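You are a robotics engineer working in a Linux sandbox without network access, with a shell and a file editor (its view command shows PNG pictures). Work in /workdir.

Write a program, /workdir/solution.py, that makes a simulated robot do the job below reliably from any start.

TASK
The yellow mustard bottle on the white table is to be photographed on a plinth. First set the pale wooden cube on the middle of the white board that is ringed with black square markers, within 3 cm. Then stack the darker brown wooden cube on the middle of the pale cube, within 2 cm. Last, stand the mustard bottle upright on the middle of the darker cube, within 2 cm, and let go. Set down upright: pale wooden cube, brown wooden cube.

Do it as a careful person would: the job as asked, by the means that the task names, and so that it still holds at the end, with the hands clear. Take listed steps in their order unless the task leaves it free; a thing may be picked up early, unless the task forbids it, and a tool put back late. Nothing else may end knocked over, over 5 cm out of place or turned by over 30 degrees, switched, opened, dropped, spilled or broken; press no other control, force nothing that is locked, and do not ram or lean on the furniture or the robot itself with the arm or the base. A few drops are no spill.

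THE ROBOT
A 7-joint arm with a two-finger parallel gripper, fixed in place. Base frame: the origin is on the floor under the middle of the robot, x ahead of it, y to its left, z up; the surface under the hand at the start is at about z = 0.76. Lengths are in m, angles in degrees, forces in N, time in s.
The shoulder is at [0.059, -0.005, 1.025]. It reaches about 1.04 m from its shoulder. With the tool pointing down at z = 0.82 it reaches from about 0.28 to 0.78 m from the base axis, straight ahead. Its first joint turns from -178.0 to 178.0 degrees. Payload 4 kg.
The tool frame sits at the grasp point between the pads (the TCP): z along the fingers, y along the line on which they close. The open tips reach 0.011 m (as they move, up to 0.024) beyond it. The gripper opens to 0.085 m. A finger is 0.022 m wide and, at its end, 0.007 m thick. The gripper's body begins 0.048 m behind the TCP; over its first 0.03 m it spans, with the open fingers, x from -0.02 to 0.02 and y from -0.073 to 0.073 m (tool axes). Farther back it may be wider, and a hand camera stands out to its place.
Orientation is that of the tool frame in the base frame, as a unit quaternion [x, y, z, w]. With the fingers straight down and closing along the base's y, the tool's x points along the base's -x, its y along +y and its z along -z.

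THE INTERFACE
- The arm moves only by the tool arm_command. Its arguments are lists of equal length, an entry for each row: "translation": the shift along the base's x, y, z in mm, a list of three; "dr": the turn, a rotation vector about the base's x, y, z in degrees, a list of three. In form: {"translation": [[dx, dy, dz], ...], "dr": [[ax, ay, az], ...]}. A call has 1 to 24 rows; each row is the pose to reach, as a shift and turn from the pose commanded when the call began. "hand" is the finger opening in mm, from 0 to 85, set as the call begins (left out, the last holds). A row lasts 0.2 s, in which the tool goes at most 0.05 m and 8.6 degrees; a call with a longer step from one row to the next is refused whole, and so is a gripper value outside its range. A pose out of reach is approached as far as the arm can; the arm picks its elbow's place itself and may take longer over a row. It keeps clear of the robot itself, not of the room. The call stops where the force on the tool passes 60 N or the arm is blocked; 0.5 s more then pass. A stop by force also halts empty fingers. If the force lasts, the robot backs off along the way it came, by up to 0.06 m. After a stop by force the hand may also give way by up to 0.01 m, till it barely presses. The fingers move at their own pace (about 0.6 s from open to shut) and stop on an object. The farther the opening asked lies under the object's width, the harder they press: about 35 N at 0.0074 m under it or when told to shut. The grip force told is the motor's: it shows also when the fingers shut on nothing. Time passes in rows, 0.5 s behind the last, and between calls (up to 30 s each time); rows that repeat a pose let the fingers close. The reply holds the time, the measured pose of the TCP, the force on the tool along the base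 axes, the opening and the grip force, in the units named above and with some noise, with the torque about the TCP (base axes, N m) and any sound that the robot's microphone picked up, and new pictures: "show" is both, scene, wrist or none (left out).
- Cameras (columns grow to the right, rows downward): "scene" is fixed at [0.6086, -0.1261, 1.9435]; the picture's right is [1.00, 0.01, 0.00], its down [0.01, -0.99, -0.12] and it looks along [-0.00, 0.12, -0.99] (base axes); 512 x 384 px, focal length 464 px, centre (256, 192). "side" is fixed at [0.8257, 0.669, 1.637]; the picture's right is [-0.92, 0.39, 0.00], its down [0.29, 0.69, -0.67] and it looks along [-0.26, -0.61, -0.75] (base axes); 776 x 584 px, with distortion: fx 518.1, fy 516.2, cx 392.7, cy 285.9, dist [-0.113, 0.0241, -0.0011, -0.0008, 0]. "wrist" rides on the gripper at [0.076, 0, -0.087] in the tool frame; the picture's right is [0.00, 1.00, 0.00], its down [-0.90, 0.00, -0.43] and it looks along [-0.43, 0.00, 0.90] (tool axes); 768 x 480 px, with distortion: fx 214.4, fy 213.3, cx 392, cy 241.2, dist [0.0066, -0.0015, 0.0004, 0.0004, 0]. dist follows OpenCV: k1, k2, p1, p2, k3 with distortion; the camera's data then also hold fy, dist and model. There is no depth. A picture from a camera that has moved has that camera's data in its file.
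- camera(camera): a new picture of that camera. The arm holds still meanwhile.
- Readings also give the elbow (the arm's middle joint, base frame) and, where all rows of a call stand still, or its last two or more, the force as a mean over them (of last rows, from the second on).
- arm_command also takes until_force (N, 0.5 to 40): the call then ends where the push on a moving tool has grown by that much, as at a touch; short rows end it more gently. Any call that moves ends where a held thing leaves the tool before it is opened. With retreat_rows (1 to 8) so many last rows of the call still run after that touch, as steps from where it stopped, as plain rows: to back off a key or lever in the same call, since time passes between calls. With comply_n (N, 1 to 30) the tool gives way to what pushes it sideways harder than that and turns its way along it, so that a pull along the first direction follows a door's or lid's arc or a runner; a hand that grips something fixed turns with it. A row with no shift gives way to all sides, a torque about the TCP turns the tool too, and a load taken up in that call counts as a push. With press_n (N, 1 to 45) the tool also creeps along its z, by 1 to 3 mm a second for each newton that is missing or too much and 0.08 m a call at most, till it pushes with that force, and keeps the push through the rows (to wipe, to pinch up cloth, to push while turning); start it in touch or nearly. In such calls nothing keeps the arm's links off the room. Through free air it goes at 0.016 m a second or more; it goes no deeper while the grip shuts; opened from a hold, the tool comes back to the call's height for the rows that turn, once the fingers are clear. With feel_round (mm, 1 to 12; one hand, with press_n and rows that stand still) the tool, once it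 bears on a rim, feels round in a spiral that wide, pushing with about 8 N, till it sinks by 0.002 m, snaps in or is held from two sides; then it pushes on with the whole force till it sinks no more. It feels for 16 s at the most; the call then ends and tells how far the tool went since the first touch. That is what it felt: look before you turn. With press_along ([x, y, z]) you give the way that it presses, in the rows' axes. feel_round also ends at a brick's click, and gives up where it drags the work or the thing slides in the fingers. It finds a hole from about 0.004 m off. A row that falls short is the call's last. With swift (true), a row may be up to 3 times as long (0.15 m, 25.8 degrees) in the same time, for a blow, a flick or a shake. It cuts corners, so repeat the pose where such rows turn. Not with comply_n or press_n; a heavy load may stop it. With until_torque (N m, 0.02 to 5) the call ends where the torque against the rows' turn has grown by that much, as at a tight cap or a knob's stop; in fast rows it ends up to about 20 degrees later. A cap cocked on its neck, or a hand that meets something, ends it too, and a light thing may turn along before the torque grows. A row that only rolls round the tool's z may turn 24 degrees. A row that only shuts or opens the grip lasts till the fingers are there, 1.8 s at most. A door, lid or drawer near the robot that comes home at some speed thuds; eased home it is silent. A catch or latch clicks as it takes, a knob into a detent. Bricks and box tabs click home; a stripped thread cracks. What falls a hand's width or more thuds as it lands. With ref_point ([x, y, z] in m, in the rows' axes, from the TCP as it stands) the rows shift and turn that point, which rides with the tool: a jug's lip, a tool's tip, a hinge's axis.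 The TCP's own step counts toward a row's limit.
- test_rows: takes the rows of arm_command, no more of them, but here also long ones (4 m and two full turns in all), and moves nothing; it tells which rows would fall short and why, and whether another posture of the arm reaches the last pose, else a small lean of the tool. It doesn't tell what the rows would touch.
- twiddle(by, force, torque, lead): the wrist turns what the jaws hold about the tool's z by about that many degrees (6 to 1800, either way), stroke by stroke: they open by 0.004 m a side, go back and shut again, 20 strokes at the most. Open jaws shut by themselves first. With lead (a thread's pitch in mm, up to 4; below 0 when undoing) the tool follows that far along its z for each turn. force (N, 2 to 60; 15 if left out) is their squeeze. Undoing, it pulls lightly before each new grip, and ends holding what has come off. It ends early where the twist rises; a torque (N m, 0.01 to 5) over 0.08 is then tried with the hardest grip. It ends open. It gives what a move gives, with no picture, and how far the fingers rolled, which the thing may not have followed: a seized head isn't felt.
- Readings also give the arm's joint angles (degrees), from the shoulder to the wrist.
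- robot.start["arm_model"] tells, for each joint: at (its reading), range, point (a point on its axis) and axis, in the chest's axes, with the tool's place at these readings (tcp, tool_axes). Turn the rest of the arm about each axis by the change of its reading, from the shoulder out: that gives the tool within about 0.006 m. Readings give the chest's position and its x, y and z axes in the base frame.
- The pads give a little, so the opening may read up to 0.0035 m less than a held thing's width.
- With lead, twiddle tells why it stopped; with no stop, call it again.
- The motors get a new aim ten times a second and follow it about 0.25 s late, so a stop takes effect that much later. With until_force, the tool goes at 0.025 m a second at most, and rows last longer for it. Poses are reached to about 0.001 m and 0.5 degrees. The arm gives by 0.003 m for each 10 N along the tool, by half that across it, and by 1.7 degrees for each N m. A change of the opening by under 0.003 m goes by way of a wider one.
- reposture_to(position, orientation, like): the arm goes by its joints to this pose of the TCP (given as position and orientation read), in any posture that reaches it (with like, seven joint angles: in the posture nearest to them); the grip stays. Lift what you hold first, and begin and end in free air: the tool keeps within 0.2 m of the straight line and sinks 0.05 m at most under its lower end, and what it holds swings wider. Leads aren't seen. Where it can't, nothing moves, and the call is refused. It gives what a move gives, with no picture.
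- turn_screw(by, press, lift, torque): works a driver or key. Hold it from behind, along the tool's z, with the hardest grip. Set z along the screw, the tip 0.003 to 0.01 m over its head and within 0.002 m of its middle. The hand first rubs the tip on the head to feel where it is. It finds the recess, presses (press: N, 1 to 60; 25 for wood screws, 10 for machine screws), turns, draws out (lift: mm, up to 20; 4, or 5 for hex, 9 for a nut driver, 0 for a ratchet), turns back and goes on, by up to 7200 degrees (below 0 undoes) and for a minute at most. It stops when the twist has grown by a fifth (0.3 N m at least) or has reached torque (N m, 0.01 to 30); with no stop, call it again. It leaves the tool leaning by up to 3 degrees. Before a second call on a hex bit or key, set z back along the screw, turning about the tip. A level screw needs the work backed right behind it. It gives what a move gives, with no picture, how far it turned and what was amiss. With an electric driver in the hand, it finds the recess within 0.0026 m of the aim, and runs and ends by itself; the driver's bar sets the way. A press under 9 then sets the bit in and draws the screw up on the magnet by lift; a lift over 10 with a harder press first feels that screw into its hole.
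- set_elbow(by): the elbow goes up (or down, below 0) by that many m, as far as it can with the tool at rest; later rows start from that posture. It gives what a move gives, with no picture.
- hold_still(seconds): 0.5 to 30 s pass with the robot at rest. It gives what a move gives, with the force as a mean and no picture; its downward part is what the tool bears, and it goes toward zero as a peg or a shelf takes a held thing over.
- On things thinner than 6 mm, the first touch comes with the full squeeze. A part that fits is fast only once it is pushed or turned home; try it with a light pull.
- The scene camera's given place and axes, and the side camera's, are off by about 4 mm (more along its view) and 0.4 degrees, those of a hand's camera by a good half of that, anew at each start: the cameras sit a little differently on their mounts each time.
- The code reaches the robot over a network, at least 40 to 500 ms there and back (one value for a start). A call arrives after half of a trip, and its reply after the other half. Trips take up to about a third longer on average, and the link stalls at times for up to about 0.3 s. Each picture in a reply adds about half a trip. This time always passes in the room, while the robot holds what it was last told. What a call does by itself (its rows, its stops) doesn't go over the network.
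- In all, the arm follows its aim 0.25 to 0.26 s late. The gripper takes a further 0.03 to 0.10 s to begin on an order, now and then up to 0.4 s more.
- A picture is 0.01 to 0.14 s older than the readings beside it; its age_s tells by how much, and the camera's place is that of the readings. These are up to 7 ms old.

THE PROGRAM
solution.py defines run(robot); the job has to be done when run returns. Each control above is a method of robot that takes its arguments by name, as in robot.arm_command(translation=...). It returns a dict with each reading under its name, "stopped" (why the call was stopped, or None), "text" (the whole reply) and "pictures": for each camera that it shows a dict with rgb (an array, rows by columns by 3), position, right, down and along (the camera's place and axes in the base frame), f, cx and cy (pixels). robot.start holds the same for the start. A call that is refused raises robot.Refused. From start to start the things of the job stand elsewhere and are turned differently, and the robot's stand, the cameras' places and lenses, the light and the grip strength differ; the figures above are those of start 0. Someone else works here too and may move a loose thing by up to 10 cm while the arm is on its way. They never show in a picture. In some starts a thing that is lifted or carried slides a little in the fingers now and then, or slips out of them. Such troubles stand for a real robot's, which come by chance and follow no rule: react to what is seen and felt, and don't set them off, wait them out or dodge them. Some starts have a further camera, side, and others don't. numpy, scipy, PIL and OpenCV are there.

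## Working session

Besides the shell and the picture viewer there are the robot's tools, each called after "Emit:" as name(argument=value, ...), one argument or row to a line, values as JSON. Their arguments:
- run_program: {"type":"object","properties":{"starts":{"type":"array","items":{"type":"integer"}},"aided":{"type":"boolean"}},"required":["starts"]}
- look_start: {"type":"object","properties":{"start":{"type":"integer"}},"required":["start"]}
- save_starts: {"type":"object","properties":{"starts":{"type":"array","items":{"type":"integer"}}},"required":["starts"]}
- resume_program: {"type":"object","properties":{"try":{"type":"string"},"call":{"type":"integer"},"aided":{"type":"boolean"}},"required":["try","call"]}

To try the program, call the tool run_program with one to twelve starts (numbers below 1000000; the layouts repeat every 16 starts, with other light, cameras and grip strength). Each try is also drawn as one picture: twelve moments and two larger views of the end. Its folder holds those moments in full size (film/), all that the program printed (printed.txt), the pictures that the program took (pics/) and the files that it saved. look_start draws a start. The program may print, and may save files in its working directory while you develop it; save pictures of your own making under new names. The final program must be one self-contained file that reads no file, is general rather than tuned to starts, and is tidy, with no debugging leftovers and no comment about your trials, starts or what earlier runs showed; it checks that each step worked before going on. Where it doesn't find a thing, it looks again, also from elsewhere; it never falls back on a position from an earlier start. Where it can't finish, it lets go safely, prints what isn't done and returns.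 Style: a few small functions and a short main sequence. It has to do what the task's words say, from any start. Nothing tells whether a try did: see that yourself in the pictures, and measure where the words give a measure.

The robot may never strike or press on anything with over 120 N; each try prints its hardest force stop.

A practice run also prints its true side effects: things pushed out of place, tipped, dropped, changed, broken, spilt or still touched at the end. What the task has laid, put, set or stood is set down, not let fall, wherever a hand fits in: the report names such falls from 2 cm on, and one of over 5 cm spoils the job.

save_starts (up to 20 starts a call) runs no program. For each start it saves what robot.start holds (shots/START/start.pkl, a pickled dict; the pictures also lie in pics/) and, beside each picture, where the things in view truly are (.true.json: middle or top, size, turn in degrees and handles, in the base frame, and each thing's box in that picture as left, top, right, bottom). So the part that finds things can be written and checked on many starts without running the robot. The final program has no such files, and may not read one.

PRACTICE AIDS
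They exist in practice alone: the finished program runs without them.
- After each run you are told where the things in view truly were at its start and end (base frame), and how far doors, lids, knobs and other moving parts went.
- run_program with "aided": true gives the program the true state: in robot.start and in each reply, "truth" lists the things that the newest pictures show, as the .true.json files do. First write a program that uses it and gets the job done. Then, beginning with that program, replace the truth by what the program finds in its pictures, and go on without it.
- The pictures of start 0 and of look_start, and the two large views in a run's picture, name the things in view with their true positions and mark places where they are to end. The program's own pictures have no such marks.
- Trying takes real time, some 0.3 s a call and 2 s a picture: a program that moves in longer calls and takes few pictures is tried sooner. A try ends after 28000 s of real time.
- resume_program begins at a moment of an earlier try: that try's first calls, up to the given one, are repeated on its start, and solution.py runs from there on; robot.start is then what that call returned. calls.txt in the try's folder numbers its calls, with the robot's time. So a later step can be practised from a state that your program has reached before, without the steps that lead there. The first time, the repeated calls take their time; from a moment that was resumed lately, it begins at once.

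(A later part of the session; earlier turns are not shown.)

View /tmp/a.png

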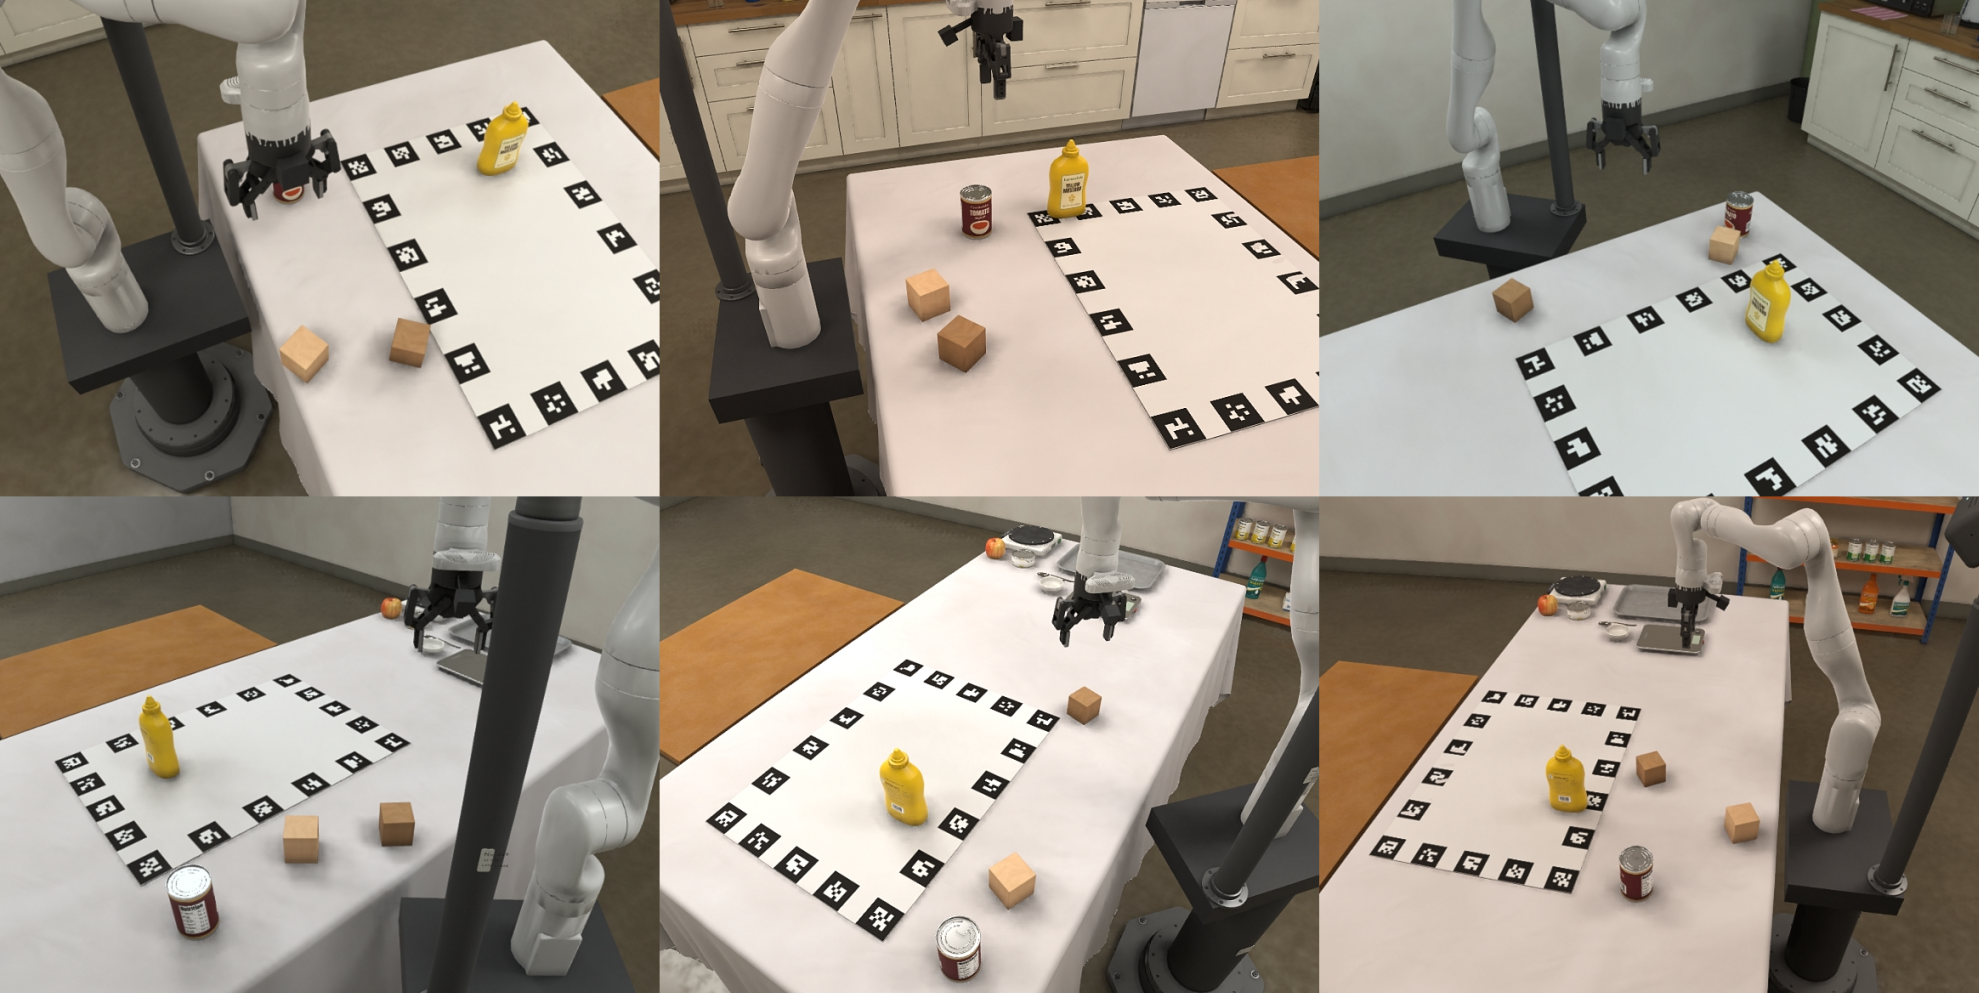

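```bash
cd /workdir; cat > solution.py <<'EOF'
import numpy as np, pickle
from scipy.spatial.transform import Rotation as Rot
def tool(az, tilt):
    return Rot.from_euler('z', az, degrees=True) * Rot.from_euler('y', -tilt, degrees=True) * Rot.from_euler('x', 180, degrees=True)
def run(robot):
    s = robot.start
    th = {t['name']: t for t in s['truth']}
    print(s['truth'])
    b = np.array(th['mustard bottle']['centre']); m = np.array(th['marker board']['top'])
    az = np.degrees(np.arctan2(m[1], m[0]-.06))
    def pol(r, a, z): return np.array([.06+r*np.cos(np.radians(a)), r*np.sin(np.radians(a)), z])
    r = robot.reposture_to(position=pol(.55, az, 1.15).tolist(), orientation=tool(az, 25).as_quat().tolist(), like=[az, 10, 0, 80, 0, 60, 0])
    print(r['text'])
    st = {'p': np.array(r['position']), 'R': Rot.from_quat(r['orientation'])}
    log = []
    def go(p, R, hand=None, show='wrist'):
        d = p - st['p']; w = (R*st['R'].inv()).as_rotvec(degrees=True)
        n = int(max(np.linalg.norm(d)/.04, np.linalg.norm(w)/7, 1))+1
        rows = [(k+1)/n for k in range(n)]+[1]
        t = robot.test_rows(translation=[(d*1000).tolist()], dr=[w.tolist()])
        print('TEST', t)
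        kw = {} if hand is None else {'hand': hand}
        r = robot.arm_command(translation=[(d*f*1000).tolist() for f in rows], dr=[(w*f).tolist() for f in rows], show=show, **kw)
        print(p.round(4), r['text'])
        st['p'], st['R'] = p, R
        log.append(r)
        return r
    go(pol(.6, az, 1.15), tool(az, 30), show='both')
    go(pol(.4, az, 1.15), tool(az, 0))
    go(pol(.7, az, 1.15), tool(az, 45))
    print('TEST', robot.test_rows(translation=[[100,0,0],[500,0,0],[0,0,0],[-600,0,-300],[0,0,0],[0,0,0]], dr=[[0,0,0]]*4+[[0,0,100],[0,0,200]]))
    go(b+[-.13,0,.18], tool(0, 60))
    go(b+[-.13,0,.06], tool(0, 80))
    go(b+[-.1,-.1,.06], tool(45, 80))
    go(b+[-.0,-.14,.05], tool(70, 80))
    go(b+[-.0,-.14,.0], tool(70, 80))
    log.append(robot.camera(camera='side'))
    print(log[-1].keys())
    pickle.dump(log, open('log.pkl','wb'))
EOF
```

```text
(no output)
```

Emit:
run_program(
  starts=[0],
  aided=true,
)

```text
start 0: the program ran to its end; ended at 24 s after 19 calls; force stops 0; side effects: none; picture: runs/002_start0/film.png
truly, at the start (base frame, m): pale wooden cube middle [0.455, 0.167, 0.792], turned -118.0 degrees; marker board top [0.869, -0.011, 0.763], turned -2.0 degrees; dark wooden cube middle [0.449, -0.262, 0.79], turned -98.0 degrees; mustard bottle middle [0.814, 0.178, 0.843], turned 0.0 degrees
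truly, at the end (base frame, m): pale wooden cube middle [0.455, 0.167, 0.792], turned -118.0 degrees; marker board top [0.869, -0.011, 0.763], turned -2.0 degrees; dark wooden cube middle [0.449, -0.262, 0.79], turned -98.0 degrees; mustard bottle middle [0.814, 0.178, 0.843], turned 0.0 degrees; marker board middle [0.869, -0.011, 0.761], turned -2.0 degrees; nozzle cap middle [0.814, 0.178, 0.932], turned 0.0 degrees; soup can middle [0.504, 0.3, 0.811], turned 0.0 degrees
_z': [0.763, 0.923]}, {'name': 'nozzle cap', 'centre': [0.814, 0.178, 0.932], 'size': [0.037, 0.037, 0.034], 'yaw': 0.0, 'tilt': 0, 'foot_top_z': [0.914, 0.949]}, {'name': 'marker board', 'centre': [0.869, -0.011, 0.761], 'size': [0.483, 0.683, 0.003], 'yaw': -2.0, 'tilt': 0, 'foot_top_z': [0.76, 0.763]}, {'name': 'soup can', 'centre': [0.504, 0.3, 0.811], 'size': [0.067, 0.067, 0.102], 'yaw': 0.0, 'tilt': 0, 'foot_top_z': [0.76, 0.862]}], 'pictures': {}}
[0.814 0.038 0.893] clock: 22.3
position: [0.8147, 0.0378, 0.8928]
orientation: [0.628, 0.438, 0.524, -0.372]
contact_force: [-0.2, 0.1, -0.1]
ft_torque: [0.02, 0.02, -0.02]
opening: 0.0851
finger_force: 0.1
joint angles: [-8.5, 85.9, 51.4, 36.5, 50.3, -103.5, -68.9]
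elbow: [0.4718, -0.0721, 1.0484]
joints allow a turn about the tool's z of: [110.0, -260.0]
chest position: [-0.0, 0.0, 1.0249]
chest axes: [[1.0, 0.0, 0.0], [0.0, 1.0, 0.0], [0.0, 0.0, 1.0]]
TEST {'stopped': None, 'text': 'every row is in reach', 'every row is in reach': '', 'truth': [{'name': 'pale wooden cube', 'centre': [0.455, 0.167, 0.792], 'size': [0.06, 0.06, 0.064], 'yaw': -118.0, 'tilt': 0, 'foot_top_z': [0.76, 0.824]}, {'name': 'marker board', 'top': [0.869, -0.011, 0.763], 'size': [0.32, 0.52], 'yaw': -2.0}, {'name': 'dark wooden cube', 'centre': [0.449, -0.262, 0.79], 'size': [0.058, 0.058, 0.06], 'yaw': -98.0, 'tilt': 0, 'foot_top_z': [0.76, 0.82]}, {'name': 'mustard bottle', 'centre': [0.814, 0.178, 0.843], 'size': [0.091, 0.055, 0.16], 'yaw': 0.0, 'tilt': 0, 'foot_top_z': [0.763, 0.923]}, {'name': 'nozzle cap', 'centre': [0.814, 0.178, 0.932], 'size': [0.037, 0.037, 0.034], 'yaw': 0.0, 'tilt': 0, 'foot_top_z': [0.914, 0.949]}, {'name': 'marker board', 'centre': [0.869, -0.011, 0.761], 'size': [0.483, 0.683, 0.003], 'yaw': -2.0, 'tilt': 0, 'foot_top_z': [0.76, 0.763]}, {'name': 'soup can', 'centre': [0.504, 0.3, 0.811], 'size': [0.067, 0.067, 0.102], 'yaw': 0.0, 'tilt': 0, 'foot_top_z': [0.76, 0.862]}], 'pictures': {}}
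[0.814 0.038 0.843] clock: 23.6
position: [0.8146, 0.0377, 0.8421]
orientation: [0.629, 0.437, 0.525, -0.371]
contact_force: [0.7, -0.1, -0.1]
ft_torque: [0.0, 0.01, 0.0]
opening: 0.0851
finger_force: 0.1
joint angles: [-9.9, 91.0, 50.4, 32.4, 49.8, -101.3, -66.7]
elbow: [0.4726, -0.0801, 1.0126]
joints allow a turn about the tool's z of: [110.0, -250.0]
chest position: [-0.0, 0.0, 1.0249]
chest axes: [[1.0, 0.0, 0.0], [0.0, 1.0, 0.0], [0.0, 0.0, 1.0]]
dict_keys(['stopped', 'text', 'taken', 'truth', 'pictures'])
```

```bash
cd /workdir; ls runs/002_start0 runs/002_start0/pics runs/002_start0/film; sed -e "s/'truth'.*//" runs/002_start0/printed.txt | grep -v "^chest\|^ft_\|^finger\|^opening\|^orient\|^contact" | cut -c1-900 | tail -n +2 | head -48; cat runs/002_start0/calls.txt | cut -c1-150 | head -5
python3 -c "
import cv2,numpy as np,glob
fs=sorted(glob.glob('runs/002_start0/pics/*wrist.png'))[-8:]
ims=[cv2.imread(f) for f in fs]
cv2.imwrite('/tmp/a.png',cv2.resize(np.vstack([np.hstack(ims[:3]),np.hstack(ims[3:6]),np.hstack(ims[6:]+[cv2.resize(cv2.imread(sorted(glob.glob('runs/002_start0/pics/*side.png'))[-1]),(768,480))])]),None,fx=.8,fy=.8,interpolation=cv2.INTER_AREA))
"
```

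```text
runs/002_start0:
calls.txt
film
film.png
log.pkl
pics
printed.txt
solution.py

runs/002_start0/film:
00_0s.png
01_0s.png
02_8s.png
03_8s.png
04_9s.png
05_9s.png
06_16s.png
07_16s.png
08_22s.png
09_22s.png
10_24s.png
11_24s.png

runs/002_start0/pics:
000_scene.json
000_scene.png
000_side.json
000_side.png
000_wrist.json
000_wrist.png
004_scene.json
004_scene.png
004_wrist.json
004_wrist.png
006_wrist.json
006_wrist.png
008_wrist.json
008_wrist.png
011_wrist.json
011_wrist.png
014_wrist.json
014_wrist.png
016_wrist.json
016_wrist.png
018_wrist.json
018_wrist.png
021_wrist.json
021_wrist.png
022_side.json
022_side.png
clock: 8.1
position: [0.6094, -0.0069, 1.15]
joint angles: [-1.3, 14.5, -0.7, 75.7, 0.2, 64.9, 0.0]
elbow: [0.1627, -0.0087, 1.4329]
TEST {'stopped': None, 'text': 'every row is in reach', 'every row is in reach': '', 
[ 0.6599 -0.0082  1.15  ] clock: 9.4
position: [0.6603, -0.0086, 1.1495]
joint angles: [-1.4, 18.4, -0.5, 72.8, 0.0, 59.1, 0.3]
elbow: [0.1954, -0.0109, 1.4252]
joints allow a turn about the tool's z of: [190.0, -210.0]
TEST {'stopped': None, 'text': 'every row is in reach', 'every row is in reach': '', 
[ 0.46   -0.0054  1.15  ] clock: 11.3
position: [0.4606, -0.0054, 1.1501]
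joint angles: [-1.4, 11.6, -0.6, 74.2, 0.2, 93.7, -0.1]
elbow: [0.1471, -0.0065, 1.4362]
joints allow a turn about the tool's z of: [180.0, -180.0]
TEST {'stopped': None, 'text': 'every row is in reach', 'every row is in reach': '', 
[ 0.7599 -0.0095  1.15  ] clock: 13.8
position: [0.7599, -0.0101, 1.1504]
joint angles: [-1.5, 23.8, -0.4, 73.6, -0.5, 37.7, 0.5]
elbow: [0.2283, -0.0096, 1.4116]
joints allow a turn about the tool's z of: [210.0, -210.0]
TEST {'stopped': None, 'text': 'would fall short: row 2, 3, 4, 5, 6 (row 2: joint 4 at its end (1 is at the shoulder); short by 0.33 m and 0.0 degrees; no clear posture reaches the last pose from here)', 'would fall short': 'row 2, 3, 4, 5, 6 (row 2: joint 4 at its end (1 is at the shoulder); short by 0.33 m and 0.0 degrees; no clear posture reaches the last pose from here)', 
TEST {'stopped': None, 'text': 'every row is in reach', 'every row is in reach': '', 
[0.684 0.178 1.023] clock: 16.1
position: [0.6851, 0.1774, 1.0243]
joint angles: [63.4, 33.3, 54.0, 112.0, 8.4, -10.3, -38.1]
elbow: [0.1703, 0.2046, 1.3746]
joints allow a turn about the tool's z of: [220.0, -350.0]
TEST {'stopped': None, 'text': 'every row is in reach', 'every row is in reach': '', 
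[0.684 0.178 0.903] clock: 17.9
position: [0.6844, 0.1779, 0.9035]
joint angles: [66.1, 69.9, 54.8, 122.7, -19.8, -53.5, -47.5]
elbow: [0.2275, 0.3608, 1.1666]
joints allow a turn about the tool's z of: [290.0, -320.0]
TEST {'stopped': None, 'text': 'every row is in reach', 'every row is in reach': '', 
[0.714 0.078 0.903] clock: 20.2
position: [0.7145, 0.0774, 0.9026]
joint angles: [19.5, 76.9, 62.9, 104.4, 34.9, -114.1, -52.1]
elbow: [0.4521, 0.1299, 1.1124]
joints allow a turn about the tool's z of: [150.0, -230.0]
TEST {'stopped': None, 'text': 'every row is in reach', 'every row is in reach': '', 
[0.814 0.038 0.893] clock: 22.3
position: [0.8147, 0.0378, 0.8928]
joint angles: [-8.5, 85.9, 51.4, 36.5, 50.3, -103.5, -68.9]
elbow: [0.4718, -0.0721, 1.0484]
joints allow a turn about the tool's z of: [110.0, -260.0]
TEST {'stopped': None, 'text': 'every row is in reach', 'every row is in reach': '', 
1 8.1 s reposture_to
2 8.2 s test_rows
3 9.4 s arm_command
4 9.6 s test_rows
5 11.3 s arm_command
```

View /tmp/a.png

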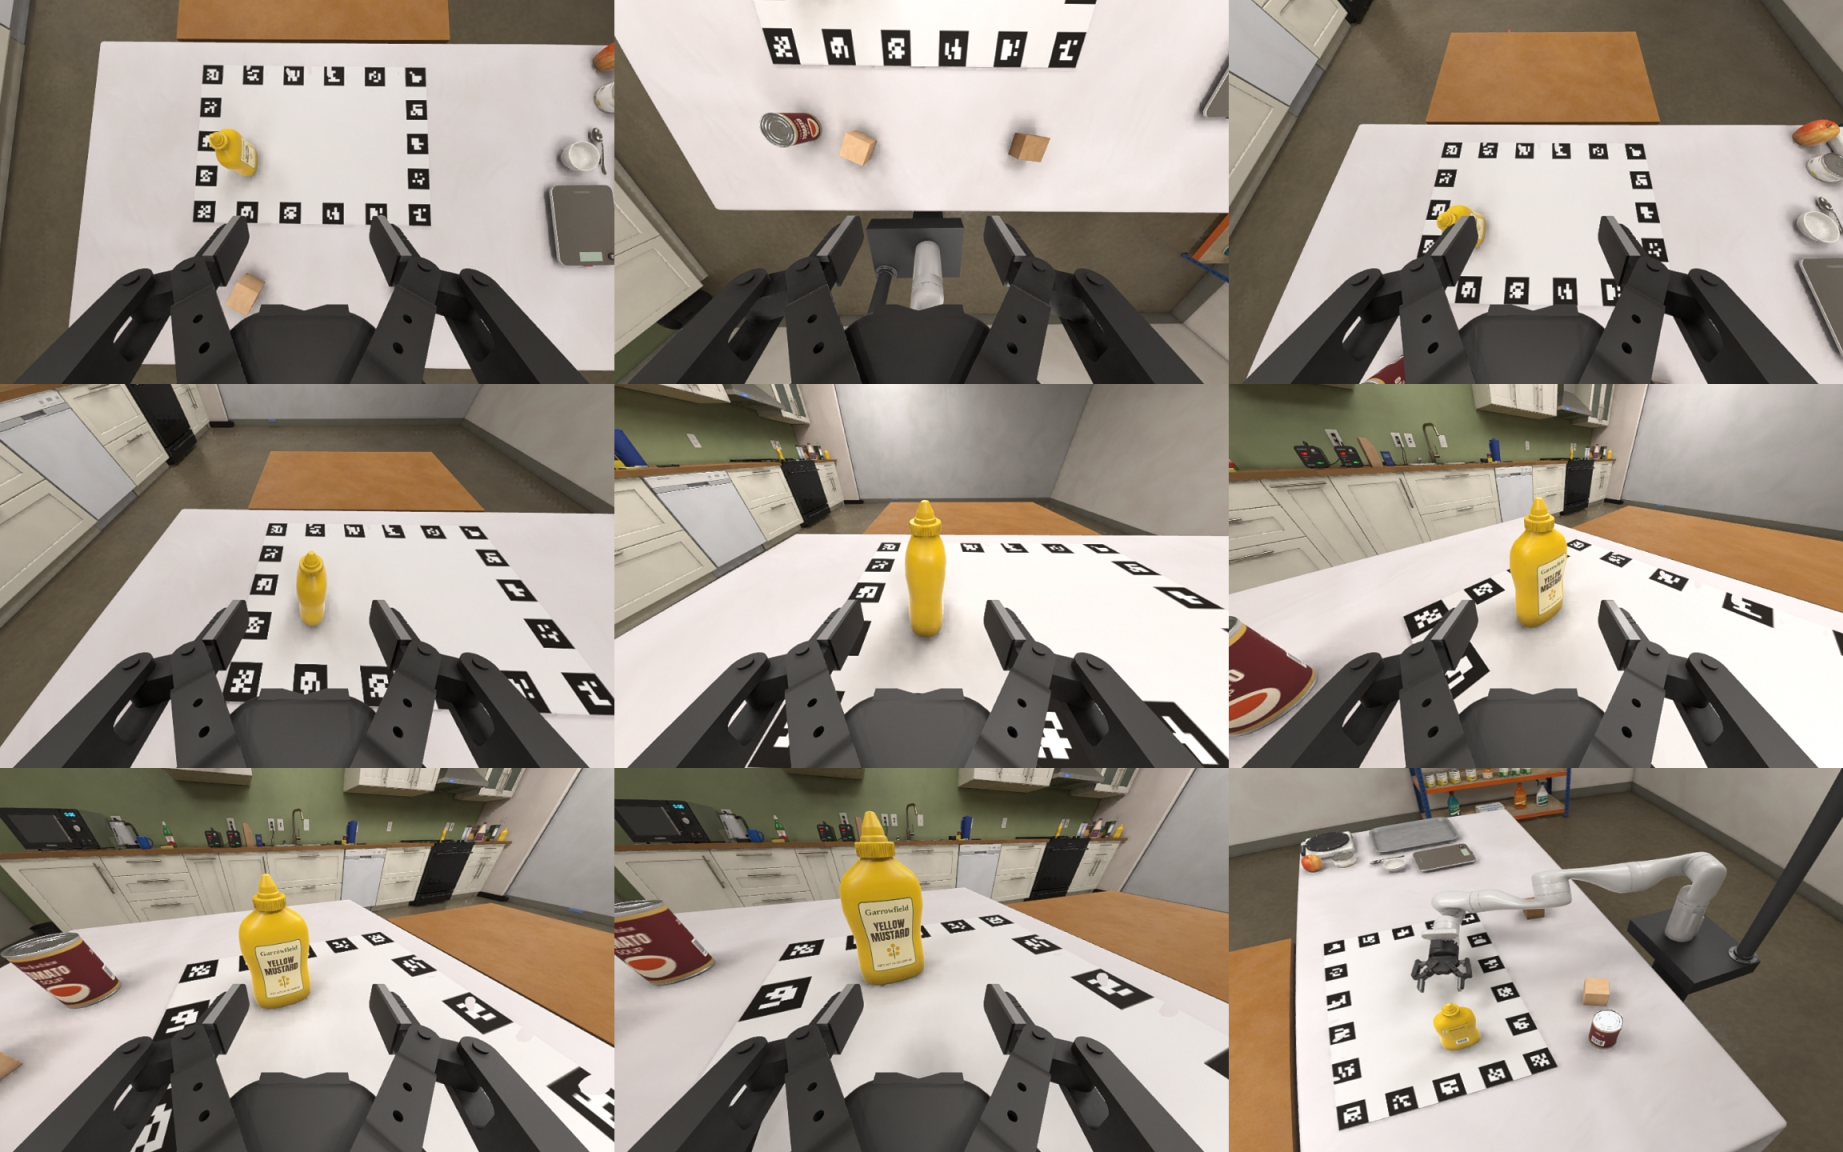

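```bash
mkdir -p /workdir/dev; cd /workdir/dev; cat > fitshape.py <<'EOF'
import pickle, numpy as np, cv2
from scipy.optimize import least_squares
from scipy.spatial.transform import Rotation as Rot
from scipy.ndimage import map_coordinates, distance_transform_edt as edt
log=pickle.load(open('../runs/002_start0/log.pkl','rb'))
pics=[r['pictures']['wrist'] for r in log if 'wrist' in r['pictures']]
def proj(p,X,d):
    M=np.array([p['right'],p['down'],p['along']]); c=Rot.from_rotvec(d[3:6]).apply((X-p['position'])@M.T)+d[:3]
    K=np.array([[p['f'],0,p['cx']],[0,p['fy'],p['cy']],[0,0,1]])
    return cv2.projectPoints(c,np.zeros(3),np.zeros(3),K,p['dist'])[0][:,0]
views=[]
for i in (0,3,4,5,6,7):
    p=pics[i]; hsv=cv2.cvtColor(p['rgb'],cv2.COLOR_RGB2HSV)
    m=((hsv[...,0]>=20)&(hsv[...,0]<=32)&(hsv[...,1]>130)&(hsv[...,2]>70)).astype(np.uint8)
    cs=cv2.findContours(m,cv2.RETR_EXTERNAL,cv2.CHAIN_APPROX_NONE)[0]
    c=max(cs,key=cv2.contourArea); views.append((p,c[:,0].astype(float)))
H=np.array([0,.004,.012,.03,.05,.07,.09,.105,.12,.13,.14,.148,.151,.152,.163,.164,.175,.186])
A=np.array([.04,.044,.0455,.045,.043,.043,.045,.045,.042,.036,.026,.017,.016,.0185,.0185,.011,.007,.003])
B=np.array([.023,.026,.0275,.027,.025,.025,.027,.027,.025,.022,.019,.016,.016,.0185,.0185,.011,.007,.003])
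t=np.linspace(0,2*np.pi,32,endpoint=False)
n=12
def rings(x):
    a=A.copy();b=B.copy();a[:n]=x[7:7+n];b[:n]=x[7+n:]
    out=[]
    for k in range(len(H)):
        e=2/(x[6] if k<n-1 else 2)
        out.append(np.c_[a[k]*np.sign(np.cos(t))*abs(np.cos(t))**e,b[k]*np.sign(np.sin(t))*abs(np.sin(t))**e,np.full(32,H[k])]+[.814,.178,.763])
    return np.array(out)
def res(x):
    R=rings(x); r=[]
    for p,c in views:
        uv=proj(p,R.reshape(-1,3),x[:6]).reshape(len(H),32,2)
        D=[]
        for k in range(len(H)-1):
            q=uv[k:k+2].reshape(-1,2); h=q[cv2.convexHull(q.astype(np.float32),returnPoints=False)[:,0]]
            e=np.roll(h,-1,0)-h; nn=np.c_[e[:,1],-e[:,0]]; nn/=np.linalg.norm(nn,axis=1)[:,None]+1e-12
            D.append((c@nn.T-(h*nn).sum(1)).max(1))
        r.append(np.min(D,0)+.5)
    r.append(x[:3]/.001); r.append(x[3:6]/.002); r.append((x[7:]-np.r_[A[:n],B[:n]])/.002)
    return np.concatenate(r)
x0=np.r_[np.zeros(6),2.6,A[:n],B[:n]]
s=least_squares(res,x0,loss='soft_l1',x_scale=np.r_[[.001]*6,.1,[.001]*2*n],max_nfev=30)
print(s.x[:7].round(4),np.median(abs(s.fun)))
print(np.c_[H[:n],s.x[7:7+n],s.x[7+n:]].round(4))
ims=[]
for p,c in views[2:]:
    uv=proj(p,rings(s.x).reshape(-1,3),s.x[:6]); im=cv2.resize(p['rgb'][:300,280:480,::-1],None,fx=2.5,fy=2.5)
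    for u in uv: cv2.circle(im,tuple(((u-[280,0]+.5)*2.5).astype(int).tolist()),1,(255,0,0),-1)
    ims.append(im)
cv2.imwrite('/tmp/a.png',np.hstack(ims))
# markers
p=pics[0]; g=p['rgb'].max(2); m=(g<110).astype(np.uint8)
K=np.array([[p['f'],0,p['cx']],[0,p['fy'],p['cy']],[0,0,1]]);M=np.array([p['right'],p['down'],p['along']])
for c in cv2.findContours(m,cv2.RETR_LIST,cv2.CHAIN_APPROX_NONE)[0]:
    if not 100<cv2.contourArea(c)<1500: continue
    u=cv2.undistortPoints(c.astype(float),K,p['dist'])[:,0]; d=np.c_[u,np.ones(len(u))]@M
    X=p['position']+d*((.763-p['position'][2])/d[:,2])[:,None]
    X=Rot.from_euler('z',2,degrees=True).apply(X-[.869,-.011,0])
    (x,y),(w,h),a=cv2.minAreaRect(X[:,:2].astype(np.float32)*1000)
    if min(w,h)>45: print(round(x),round(y),round(w),round(h),round(a))
EOF
time python3 fitshape.py
```

```text
[-2.800e-03 -4.100e-03 -4.000e-03  1.100e-03 -1.700e-03 -6.000e-04
  2.985e+00] 0.5105084993570586
[[ 0.      0.0422  0.0238]
 [ 0.004   0.0437  0.0213]
 [ 0.012   0.0443  0.0241]
 [ 0.03    0.0441  0.0234]
 [ 0.05    0.042  -0.003 ]
 [ 0.07    0.0409  0.023 ]
 [ 0.09    0.046  -0.    ]
 [ 0.105   0.0446  0.0244]
 [ 0.12    0.0427  0.0245]
 [ 0.13    0.0387  0.0225]
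 [ 0.14    0.0275  0.0176]
 [ 0.148   0.0165  0.0162]]
-559 407 129 93 1
-202 -309 60 62 1
-206 -60 60 60 1
-207 65 60 60 1
-208 313 60 62 1
-98 -308 59 61 1
-103 314 60 61 0
8 -308 59 63 89
3 321 59 50 1
114 -307 61 61 1
108 316 61 61 0
219 -306 57 61 1
219 71 47 47 1
218 -182 61 59 0
218 -56 60 59 1
217 68 57 61 1
215 192 60 60 1
213 316 57 61 1
real	0m15.233s
user	0m16.807s
sys	0m0.340s
```

View /tmp/a.png

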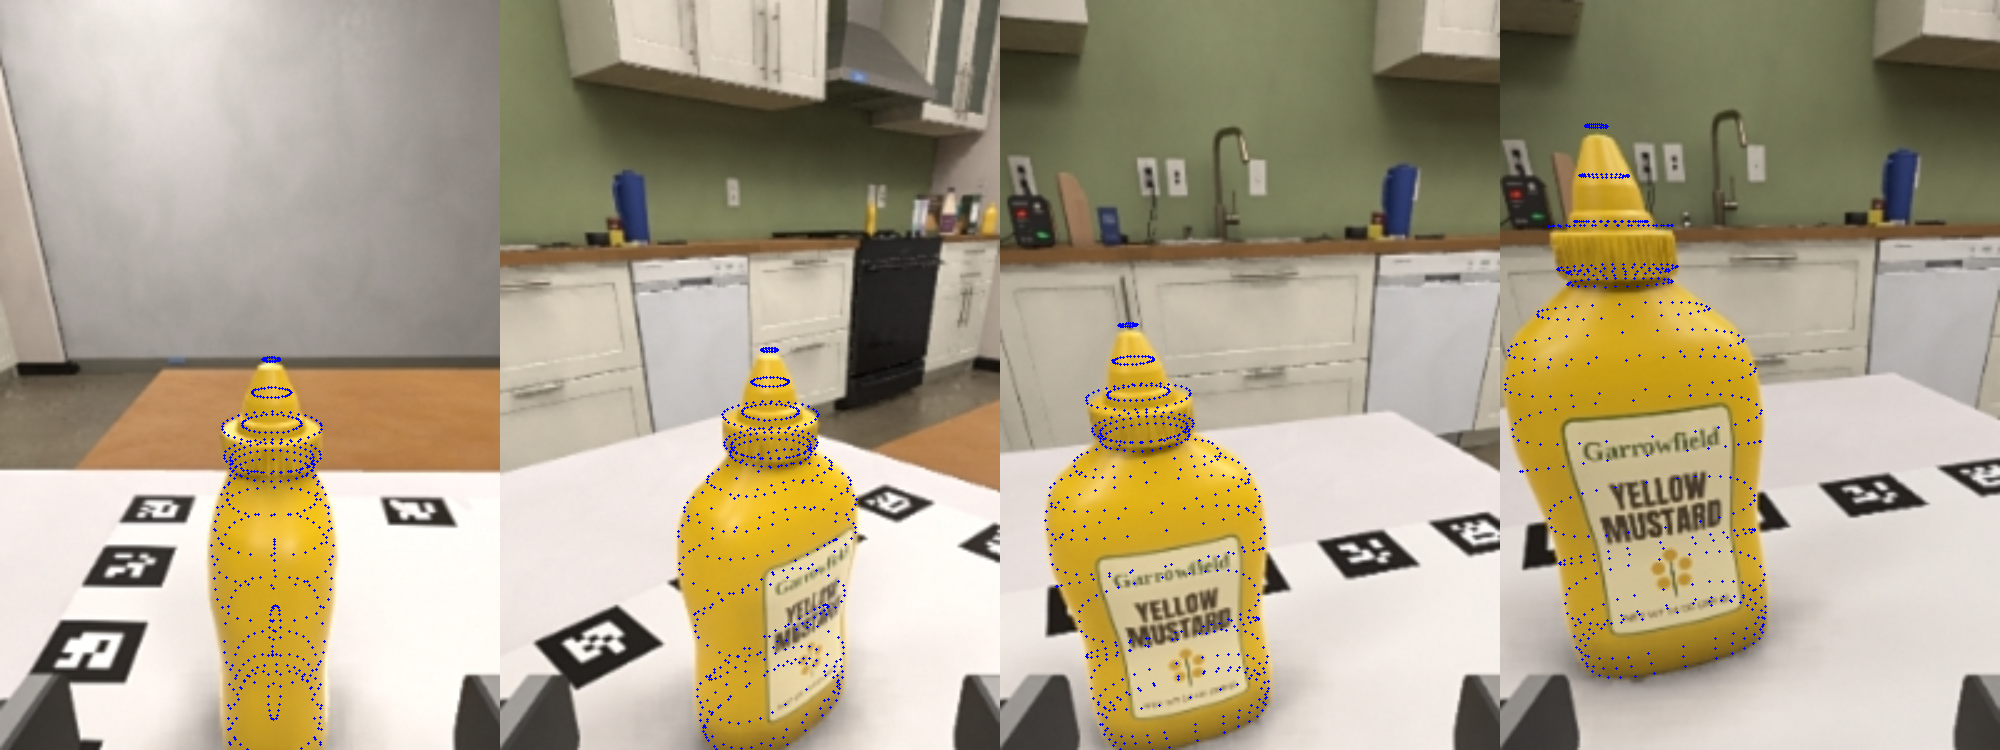

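```bash
cd /workdir; df -h . | tail -1; cat > dev/aided.py <<'EOF'
import numpy as np, pickle, itertools, cv2
from scipy.spatial.transform import Rotation as Rot
from scipy.spatial.distance import cdist

TABLE = 0.76
SHOULDER = np.array([0.06, 0, 1.025])
UP = np.array([0, 0, 1.0])

def frame(p, R=None):
    T = np.eye(4); T[:3, 3] = p
    if R is not None: T[:3, :3] = R.as_matrix()
    return T
def turn(deg): return Rot.from_euler('z', deg, degrees=True)
def tool(p, az, tilt): return frame(p, Rot.from_euler('ZYX', [az, -tilt, 180], degrees=True))
def shifted(T, d): return frame(d) @ T
def apply(T, pts): return pts @ T[:3, :3].T + T[:3, 3]
def wrap(a, period=360): return (a + period / 2) % period - period / 2
def bearing(p): return np.degrees(np.arctan2(p[1] - SHOULDER[1], p[0] - SHOULDER[0]))
def heading(T): return np.degrees(np.arctan2(T[1, 0], T[0, 0]))
def box(w, h): return np.array(list(itertools.product(np.linspace(-w/2, w/2, 5), np.linspace(-w/2, w/2, 5), (-h/2, h/2))))
def lathe(profile, h, power=2.0):
    t = np.linspace(0, 2*np.pi, 24, endpoint=False)
    c, s = (np.sign(v)*abs(v)**(2/power) for v in (np.cos(t), np.sin(t)))
    return np.vstack([np.c_[a*c, b*s, np.full(24, z-h/2)] for z, a, b in profile])
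HEIGHT = dict(pale=.064, dark=.06, bottle=.16, can=.102)
SHAPE = dict(pale=box(.06, .064), dark=box(.058, .06), can=lathe([(0, .0335, .0335), (.102, .0335, .0335)], .102),
  bottle=np.vstack([lathe([(0, .042, .024), (.012, .0455, .0275), (.06, .041, .023), (.105, .0455, .026), (.12, .043, .0245), (.13, .0385, .0225), (.14, .0275, .018)], .16, 2.8), lathe([(.163, .0185, .0185), (.186, .003, .003)], .16)]))
HAND = np.array([(0, s*y, z, r) for s in (-1, 1) for y, z, r in [(.044, .004, .011), (.046, -.012, .012), (.05, -.03, .014), (.054, -.05, .02), (.052, -.075, .022), (.04, -.1, .025)]]
   + [(0, y, -.068, .022) for y in (-.025, 0, .025)] + [(0, 0, z, .048) for z in np.arange(-.11, -.33, -.03)] + [(.08, 0, -.1, .025), (.065, 0, -.18, .04)])

def clearance(T, cols):
    c = apply(T, HAND[:, :3])
    d = np.hypot(cdist(c[:, :2], cols[:, :2]), np.maximum(c[:, 2:] - cols[:, 2], 0))
    return (d - HAND[:, 3:]).min()
def lift_needed(T, balls, cols, margin):
    c = apply(T, balls[:, :3])
    room = (balls[:, 3:] + margin)**2 - cdist(c[:, :2], cols[:, :2], 'sqeuclidean')
    return np.where(room > 0, cols[:, 2] + np.sqrt(abs(room)) - c[:, 2:], 0).max(initial=0)
def in_reach(T):
    return .29 < np.linalg.norm(T[:3, 3] - .31*T[:3, 2] - SHOULDER) < .718
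def angles(T):
    az = np.degrees(np.arctan2(T[0, 1], -T[1, 1])); az = bearing(T[:3, 3]) + wrap(az - bearing(T[:3, 3]))
    return np.array(Rot.from_matrix((tool(0, az, 0)[:3, :3]).T @ T[:3, :3]).as_rotvec(degrees=True)), az
def between(A, B, f):
    (wa, aa), (wb, ab) = angles(A), angles(B)
    return tool(A[:3, 3]*(1-f) + B[:3, 3]*f, aa*(1-f) + ab*f, 0) @ frame(0, Rot.from_rotvec(wa*(1-f) + wb*f, degrees=True))
def step(A, B):
    return B[:3, 3] - A[:3, 3], Rot.from_matrix(B[:3, :3] @ A[:3, :3].T).as_rotvec(degrees=True)
def span(A, B):
    (wa, aa), (wb, ab) = angles(A), angles(B)
    return max(np.linalg.norm(B[:3, 3] - A[:3, 3]), np.hypot(np.linalg.norm(wb-wa), ab-aa)/200)
def along(way, fractions):
    s = np.cumsum([0] + [span(a, b) + 1e-9 for a, b in zip(way, way[1:])])
    k = np.interp(np.array(fractions)*s[-1], s, np.arange(len(s)))
    return [between(way[i], way[i+1], f - i) for f in k for i in [min(int(f), len(way)-2)]]
def length(way): return sum(span(a, b) for a, b in zip(way, way[1:]))

NAMES = {'pale wooden cube': 'pale', 'dark wooden cube': 'dark', 'mustard bottle': 'bottle', 'soup can': 'can'}
class Arm:
    def __init__(self, robot):
        self.robot = robot; self.log = []; self.world = {}; self.tag = 'start'; self.note(robot.start)
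    def note(self, r):
        if 'position' in r:
            self.last = r; self.pose = frame(r['position'], Rot.from_quat(r['orientation']))
        for t in r['truth']:
            if t['name'] in NAMES:
                n = NAMES[t['name']]; T = frame(t['centre'], turn(t['yaw']))
                if n in self.world and getattr(self, 'held', None) != n and np.linalg.norm(T[:3, 3] - self.world[n][:3, 3]) > .003: print('   MOVED', n, self.world[n][:3, 3], t, 'tcp', self.pose[:3, 3], self.tag)
                self.world[n] = T
                if getattr(self, 'held', None) == n: print('   held', self.tag, (np.linalg.inv(self.pose) @ T)[:3, 3].round(4), 'tilt', t['tilt'], 'z', t['foot_top_z'], 'op', self.last['opening'], self.last['contact_force'], self.last['ft_torque'])
            elif 'top' in t and t['name'] == 'marker board': self.board = frame(t['top'], turn(t['yaw']))
        if r['stopped'] or 'sound' in r['text'] or 'heard' in r['text']: print('   STOP', self.tag, r['stopped'], [l for l in r['text'].split('\n') if not l.startswith(('chest', 'joint', 'elbow', 'orient'))])
        self.log.append(dict(tag=self.tag, pose=self.pose, opening=self.last['opening'], truth=r['truth'], held=getattr(self, 'held', None), pictures={k: dict(p, rgb=cv2.imencode('.png', p['rgb'])[1]) for k, p in r['pictures'].items()}))
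        return r
    def rows(self, poses):
        s = [step(self.pose, T) for T in poses]
        return dict(translation=[(d*1000).tolist() for d, _ in s], dr=[w.tolist() for _, w in s])
    def can_follow(self, way):
        r = self.robot.test_rows(**self.rows(along([self.pose] + way, np.linspace(0, 1, 25)[1:])))
        if 'would fall short' in r: print('   ', r['text'])
        return 'would fall short' not in r
    def move(self, way, pace=.03, show=None, **kw):
        way = [self.pose] + way
        n = int(length(way)*1.3/pace) + 2
        v = np.minimum(np.minimum(np.arange(1, n+1), np.arange(n, 0, -1)), max(n/5, 1))
        poses = along(way, np.cumsum(v)/v.sum())
        for part in np.array_split(np.array(poses), -(-n//24)):
            r = self.note(self.robot.arm_command(**self.rows(part), **kw))
            if r['stopped']: break
        d, w = step(self.pose, way[-1])
        print(self.tag, 'err', (d*1000).round(1), w.round(1), 'q', r['joint angles'], 'elbow', r['elbow'][2])
        if show: self.look(*show)
        return r
    def look(self, *cams):
        for c in cams: self.note(self.robot.camera(camera=c))
    def grip(self, mm):
        return self.note(self.robot.arm_command(**self.rows([self.pose]*4), hand=mm))

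def columns(world, skip):
    return np.vstack([apply(T, SHAPE[n]) for n, T in world.items() if n != skip])
def grasps(name, T):
    bottle = name == 'bottle'
    for tilt in ((60, 70, 50) if bottle else (35, 25, 45)):
        for k in range(0, 360, 180 if bottle else 90):
            az = heading(T) + k
            G = tool(T[:3, 3] + UP*(.025 if bottle else 0), az, tilt) @ frame([0, 0, -.008])
            yield G, abs(wrap(az - bearing(T[:3, 3])))/90 + abs(tilt - (60 if bottle else 35))/15
def carry_way(A, B, load, cols, vias):
    balls = np.vstack([HAND, np.c_[load, np.full(len(load), .004)]])
    best = None
    for via in vias:
        B0 = shifted(B, UP*(A[2, 3] - B[2, 3]))
        way = [A, B0]
        if via is not None:
            M = between(A, B0, .5); M[:2, 3] = via; way = [A, M, B0]
        n = int(length(way)/.015) + 2
        way = along(way, np.linspace(0, 1, n))
        h = np.array([max(lift_needed(T, balls, cols, .018), .025) for T in way])
        h = (h - .03*np.maximum(abs(np.arange(n)[:, None] - np.arange(n)) - 1, 0)).max(1)
        way = [shifted(T, UP*z) for T, z in zip(way, h)]
        cost = h.sum() + 10*sum(not in_reach(T) for T in way)
        if best is None or cost < best[0]: best = cost, way
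    return best[1]
def plan(arm, name, goal, yaws):
    T = arm.world[name]; cols = columns(arm.world, name); out = []
    for G, cost in grasps(name, T):
        pre = shifted(G @ frame([0, 0, -.07]), UP*.02)
        c = min(clearance(X, cols) for X in (G, between(G, pre, .5), pre))
        if c < .004 or not (in_reach(G) and in_reach(pre)): continue
        for yaw, ycost in yaws:
            P = frame(goal, turn(yaw - angles(G)[1] + heading(T))) @ np.linalg.inv(T) @ G
            c2 = min(clearance(X, cols) for X in (P, P @ frame([0, 0, -.05])))
            if c2 < .004 or not in_reach(shifted(P, UP*.03)): continue
            out.append((cost + ycost + 100*max(.025-c, 0) + 100*max(.025-c2, 0), G, pre, P))
    for cost, G, pre, P in sorted(out, key=lambda o: o[0])[:10]:
        if arm.can_follow([shifted(pre, UP*.1), pre, G, shifted(G, UP*.03), shifted(P, UP*.03), P]):
            print('plan', name, round(cost, 2), angles(G), angles(P))
            return G, pre, P
    raise RuntimeError('no plan')
def travel(arm, B, show):
    z = max(arm.pose[2, 3], B[2, 3], 1.0)
    arm.move([shifted(arm.pose, UP*(z - arm.pose[2, 3])), shifted(B, UP*(z - B[2, 3])), B], show=show)
def main(arm):
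    robot = arm.robot
    az = bearing(arm.board[:3, 3])
    def post(r, tilt, z=1.15): return tool(np.r_[SHOULDER[:2], z] + turn(az).apply([r, 0, 0]), az, tilt)
    H = post(.45, 10)
    arm.note(robot.reposture_to(position=H[:3, 3].tolist(), orientation=Rot.from_matrix(H[:3, :3]).as_quat().tolist(), like=[az, 10, 0, 80, 0, 80, 0]))
    arm.tag = 'survey'; arm.look('wrist')
    arm.move([post(.62, 28)], show=['wrist', 'scene'])
    for name, base in (('pale', None), ('dark', 'pale'), ('bottle', 'dark')):
        for attempt in range(4):
            top = arm.board[:3, 3] if base is None else arm.world[base][:3, 3] + UP*HEIGHT[base]/2
            goal = top + UP*HEIGHT[name]/2
            if np.linalg.norm(goal - arm.world[name][:3, 3]) < .01: break
            b = bearing(top); y0 = b if base is None else b + wrap(heading(arm.world[base]) - b, 90)
            yaws = [(y0 + d, abs(d)/40) for d in (0, 15, -15, 30, -30, 45, -45)]
            G, pre, P = plan(arm, name, goal, yaws); T0 = arm.world[name]
            arm.tag = name + ' high'; travel(arm, shifted(pre, UP*.08), ['wrist'])
            if np.linalg.norm((arm.world[name] - T0)[:3, 3]) > .003: continue
            arm.tag = name + ' pre'; arm.move([pre], show=['wrist'])
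            if np.linalg.norm((arm.world[name] - T0)[:3, 3]) > .003: continue
            arm.tag = name + ' at'; arm.move([G], pace=.015, show=['wrist'])
            if np.linalg.norm((arm.world[name] - T0)[:3, 3]) > .003: arm.move([pre]); continue
            arm.held = name; arm.tag = name + ' shut'; arm.grip(0)
            arm.tag = name + ' lift'; arm.move([shifted(G, UP*.025)], pace=.012, show=['wrist'])
            load = apply(np.linalg.inv(G) @ T0, SHAPE[name])
            vias = [None] + [apply(arm.board, np.array([x, y, 0]))[:2] for x in (-.25, -.12) for y in (-.2, 0, .2)]
            way = carry_way(G, P, load, columns(arm.world, name), vias)
            arm.tag = name + ' carry'; r = arm.move(way[:len(way)*2//3], show=['wrist'])
            if not r['stopped']: arm.tag = name + ' over'; r = arm.move(way[len(way)*2//3:], pace=.02, show=['wrist', 'scene'])
            if not r['stopped'] and r['opening'] > .03:
                P = shifted(arm.pose, goal - arm.world[name][:3, 3])
                arm.tag = name + ' near'; arm.move([shifted(P, UP*.008)], pace=.01)
                arm.tag = name + ' touch'; arm.move([shifted(P, -UP*.01)], pace=.002, until_force=3, show=['wrist'])
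            arm.tag = name + ' open'; arm.grip(85); arm.held = None
            arm.tag = name + ' back'; B = arm.pose @ frame([0, 0, -.07]); arm.move([B, shifted(B, UP*.04)], pace=.015, show=['wrist', 'scene'])
    arm.tag = 'end'; arm.move([post(.5, 45, 1.2)], show=['wrist', 'scene'])
def run(robot):
    np.set_printoptions(suppress=True, precision=4)
    arm = Arm(robot)
    try: main(arm)
    except Exception as e:
        import traceback; traceback.print_exc(); print('FAILED', e)
    pickle.dump(arm.log, open('log.pkl', 'wb'))
EOF
cp dev/aided.py solution.py
```

```text
/dev/vda        252G  1.5G   80G   2% /
```

Emit:
run_program(
  starts=[0],
  aided=true,
)

```text
start 0: the program ran to its end; ended at 102 s after 75 calls; force stops 0; side effects: none; picture: runs/003_start0/film.png
truly, at the start (base frame, m): pale wooden cube middle [0.455, 0.167, 0.792], turned -118.0 degrees; marker board top [0.869, -0.011, 0.763], turned -2.0 degrees; dark wooden cube middle [0.449, -0.262, 0.79], turned -98.0 degrees; mustard bottle middle [0.814, 0.178, 0.843], turned 0.0 degrees
truly, at the end (base frame, m): pale wooden cube middle [0.87, -0.011, 0.795], turned 179.0 degrees; marker board top [0.869, -0.011, 0.763], turned -2.0 degrees; dark wooden cube middle [0.871, -0.011, 0.857], turned -91.0 degrees; mustard bottle middle [0.871, -0.012, 0.967], turned 0.0 degrees; nozzle cap middle [0.871, -0.012, 1.056], turned 0.0 degrees
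z [0.788, 0.948] op 0.0545 [0.6, 0.2, -3.9] [0.04, 0.03, -0.01]
bottle lift err [-0.2  0.7 -0.3] [-0.1  0.  -0.1] q [7.5, 51.5, -20.9, 92.6, -47.4, -36.1, 45.8] elbow 1.2909
   held bottle lift [-0.022   0.0004  0.0205] tilt 0 z [0.788, 0.948] op 0.0545 [0.6, 0.2, -3.9] [0.04, 0.03, -0.01]
   held bottle carry [-0.0218 -0.0005  0.0202] tilt 0 z [0.909, 1.069] op 0.0545 [0.6, -0.4, -4.4] [0.02, 0.03, 0.01]
bottle carry err [-0.7 -0.  -0.1] [ 0.   0.  -0.2] q [1.6, 39.0, -7.9, 86.4, -60.2, -11.0, 60.0] elbow 1.35
   held bottle carry [-0.0218 -0.0005  0.0202] tilt 0 z [0.909, 1.069] op 0.0545 [0.6, -0.4, -4.4] [0.02, 0.03, 0.01]
   held bottle over [-0.0241  0.0005  0.0206] tilt 0 z [0.908, 1.069] op 0.0545 [-0.3, -0.5, -3.8] [-0.02, 0.03, -0.01]
bottle over err [ 0.8 -0.5 -1.4] [-0.1 -0.1  0.3] q [-5.2, 40.7, -8.0, 82.6, -55.8, -5.5, 59.0] elbow 1.3442
   held bottle over [-0.0241  0.0005  0.0206] tilt 0 z [0.908, 1.069] op 0.0545 [-0.3, -0.5, -3.8] [-0.02, 0.03, -0.01]
   held bottle over [-0.0241  0.0005  0.0206] tilt 0 z [0.907, 1.068] op 0.0545 [-0.3, -0.5, -3.8] [-0.02, 0.03, -0.01]
   held bottle near [-0.0243  0.0003  0.02  ] tilt 0 z [0.894, 1.055] op 0.0545 [0.0, 0.2, -4.4] [-0.02, 0.03, 0.0]
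bottle near err [-0.6  0.2  1.1] [ 0.  -0.1  0.2] q [-8.5, 42.7, -14.0, 82.6, -56.7, -8.9, 62.9] elbow 1.3343
   held bottle touch [-0.0242 -0.0002  0.0198] tilt 0 z [0.887, 1.047] op 0.0545 [0.3, -0.1, -2.8] [0.07, -0.07, -0.03]
   STOP bottle touch stopped in row 9: the force on the tool changed by as much as was asked; the commanded pose now lies on the row's line, as far along as the tool got ['clock: 93.1', 'position: [0.866, -0.0112, 0.9979]', 'contact_force: [0.3, -0.1, -2.8]', 'ft_torque: [0.07, -0.07, -0.03]', 'opening: 0.0545', 'finger_force: 34.7', "stopped in row 9: the force on the tool changed by as much as was asked; the commanded pose now lies on the row's line, as far along as the tool got"]
bottle touch err [-0.7  0.8 -9.7] [-0.1 -0.1  0.1] q [-10.0, 43.6, -16.4, 83.0, -54.2, -10.5, 61.7] elbow 1.3318
   held bottle touch [-0.0242 -0.0002  0.0198] tilt 0 z [0.887, 1.047] op 0.0545 [0.3, -0.1, -2.8] [0.07, -0.07, -0.03]
   held bottle open [-0.0235  0.0008  0.0192] tilt 0 z [0.887, 1.047] op 0.0853 [-0.4, -0.6, 0.8] [0.02, -0.02, 0.02]
bottle back err [ 1.4 -0.7 -1.7] [-0.1  0.1 -0.1] q [-2.1, 29.6, -2.5, 91.5, -62.2, -2.1, 62.4] elbow 1.3908
end err [-0.7  0.7  1.2] [ 0.1  0.  -0.4] q [59.2, -9.6, 51.3, 100.4, 17.5, 41.6, -14.0] elbow 1.4397
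```

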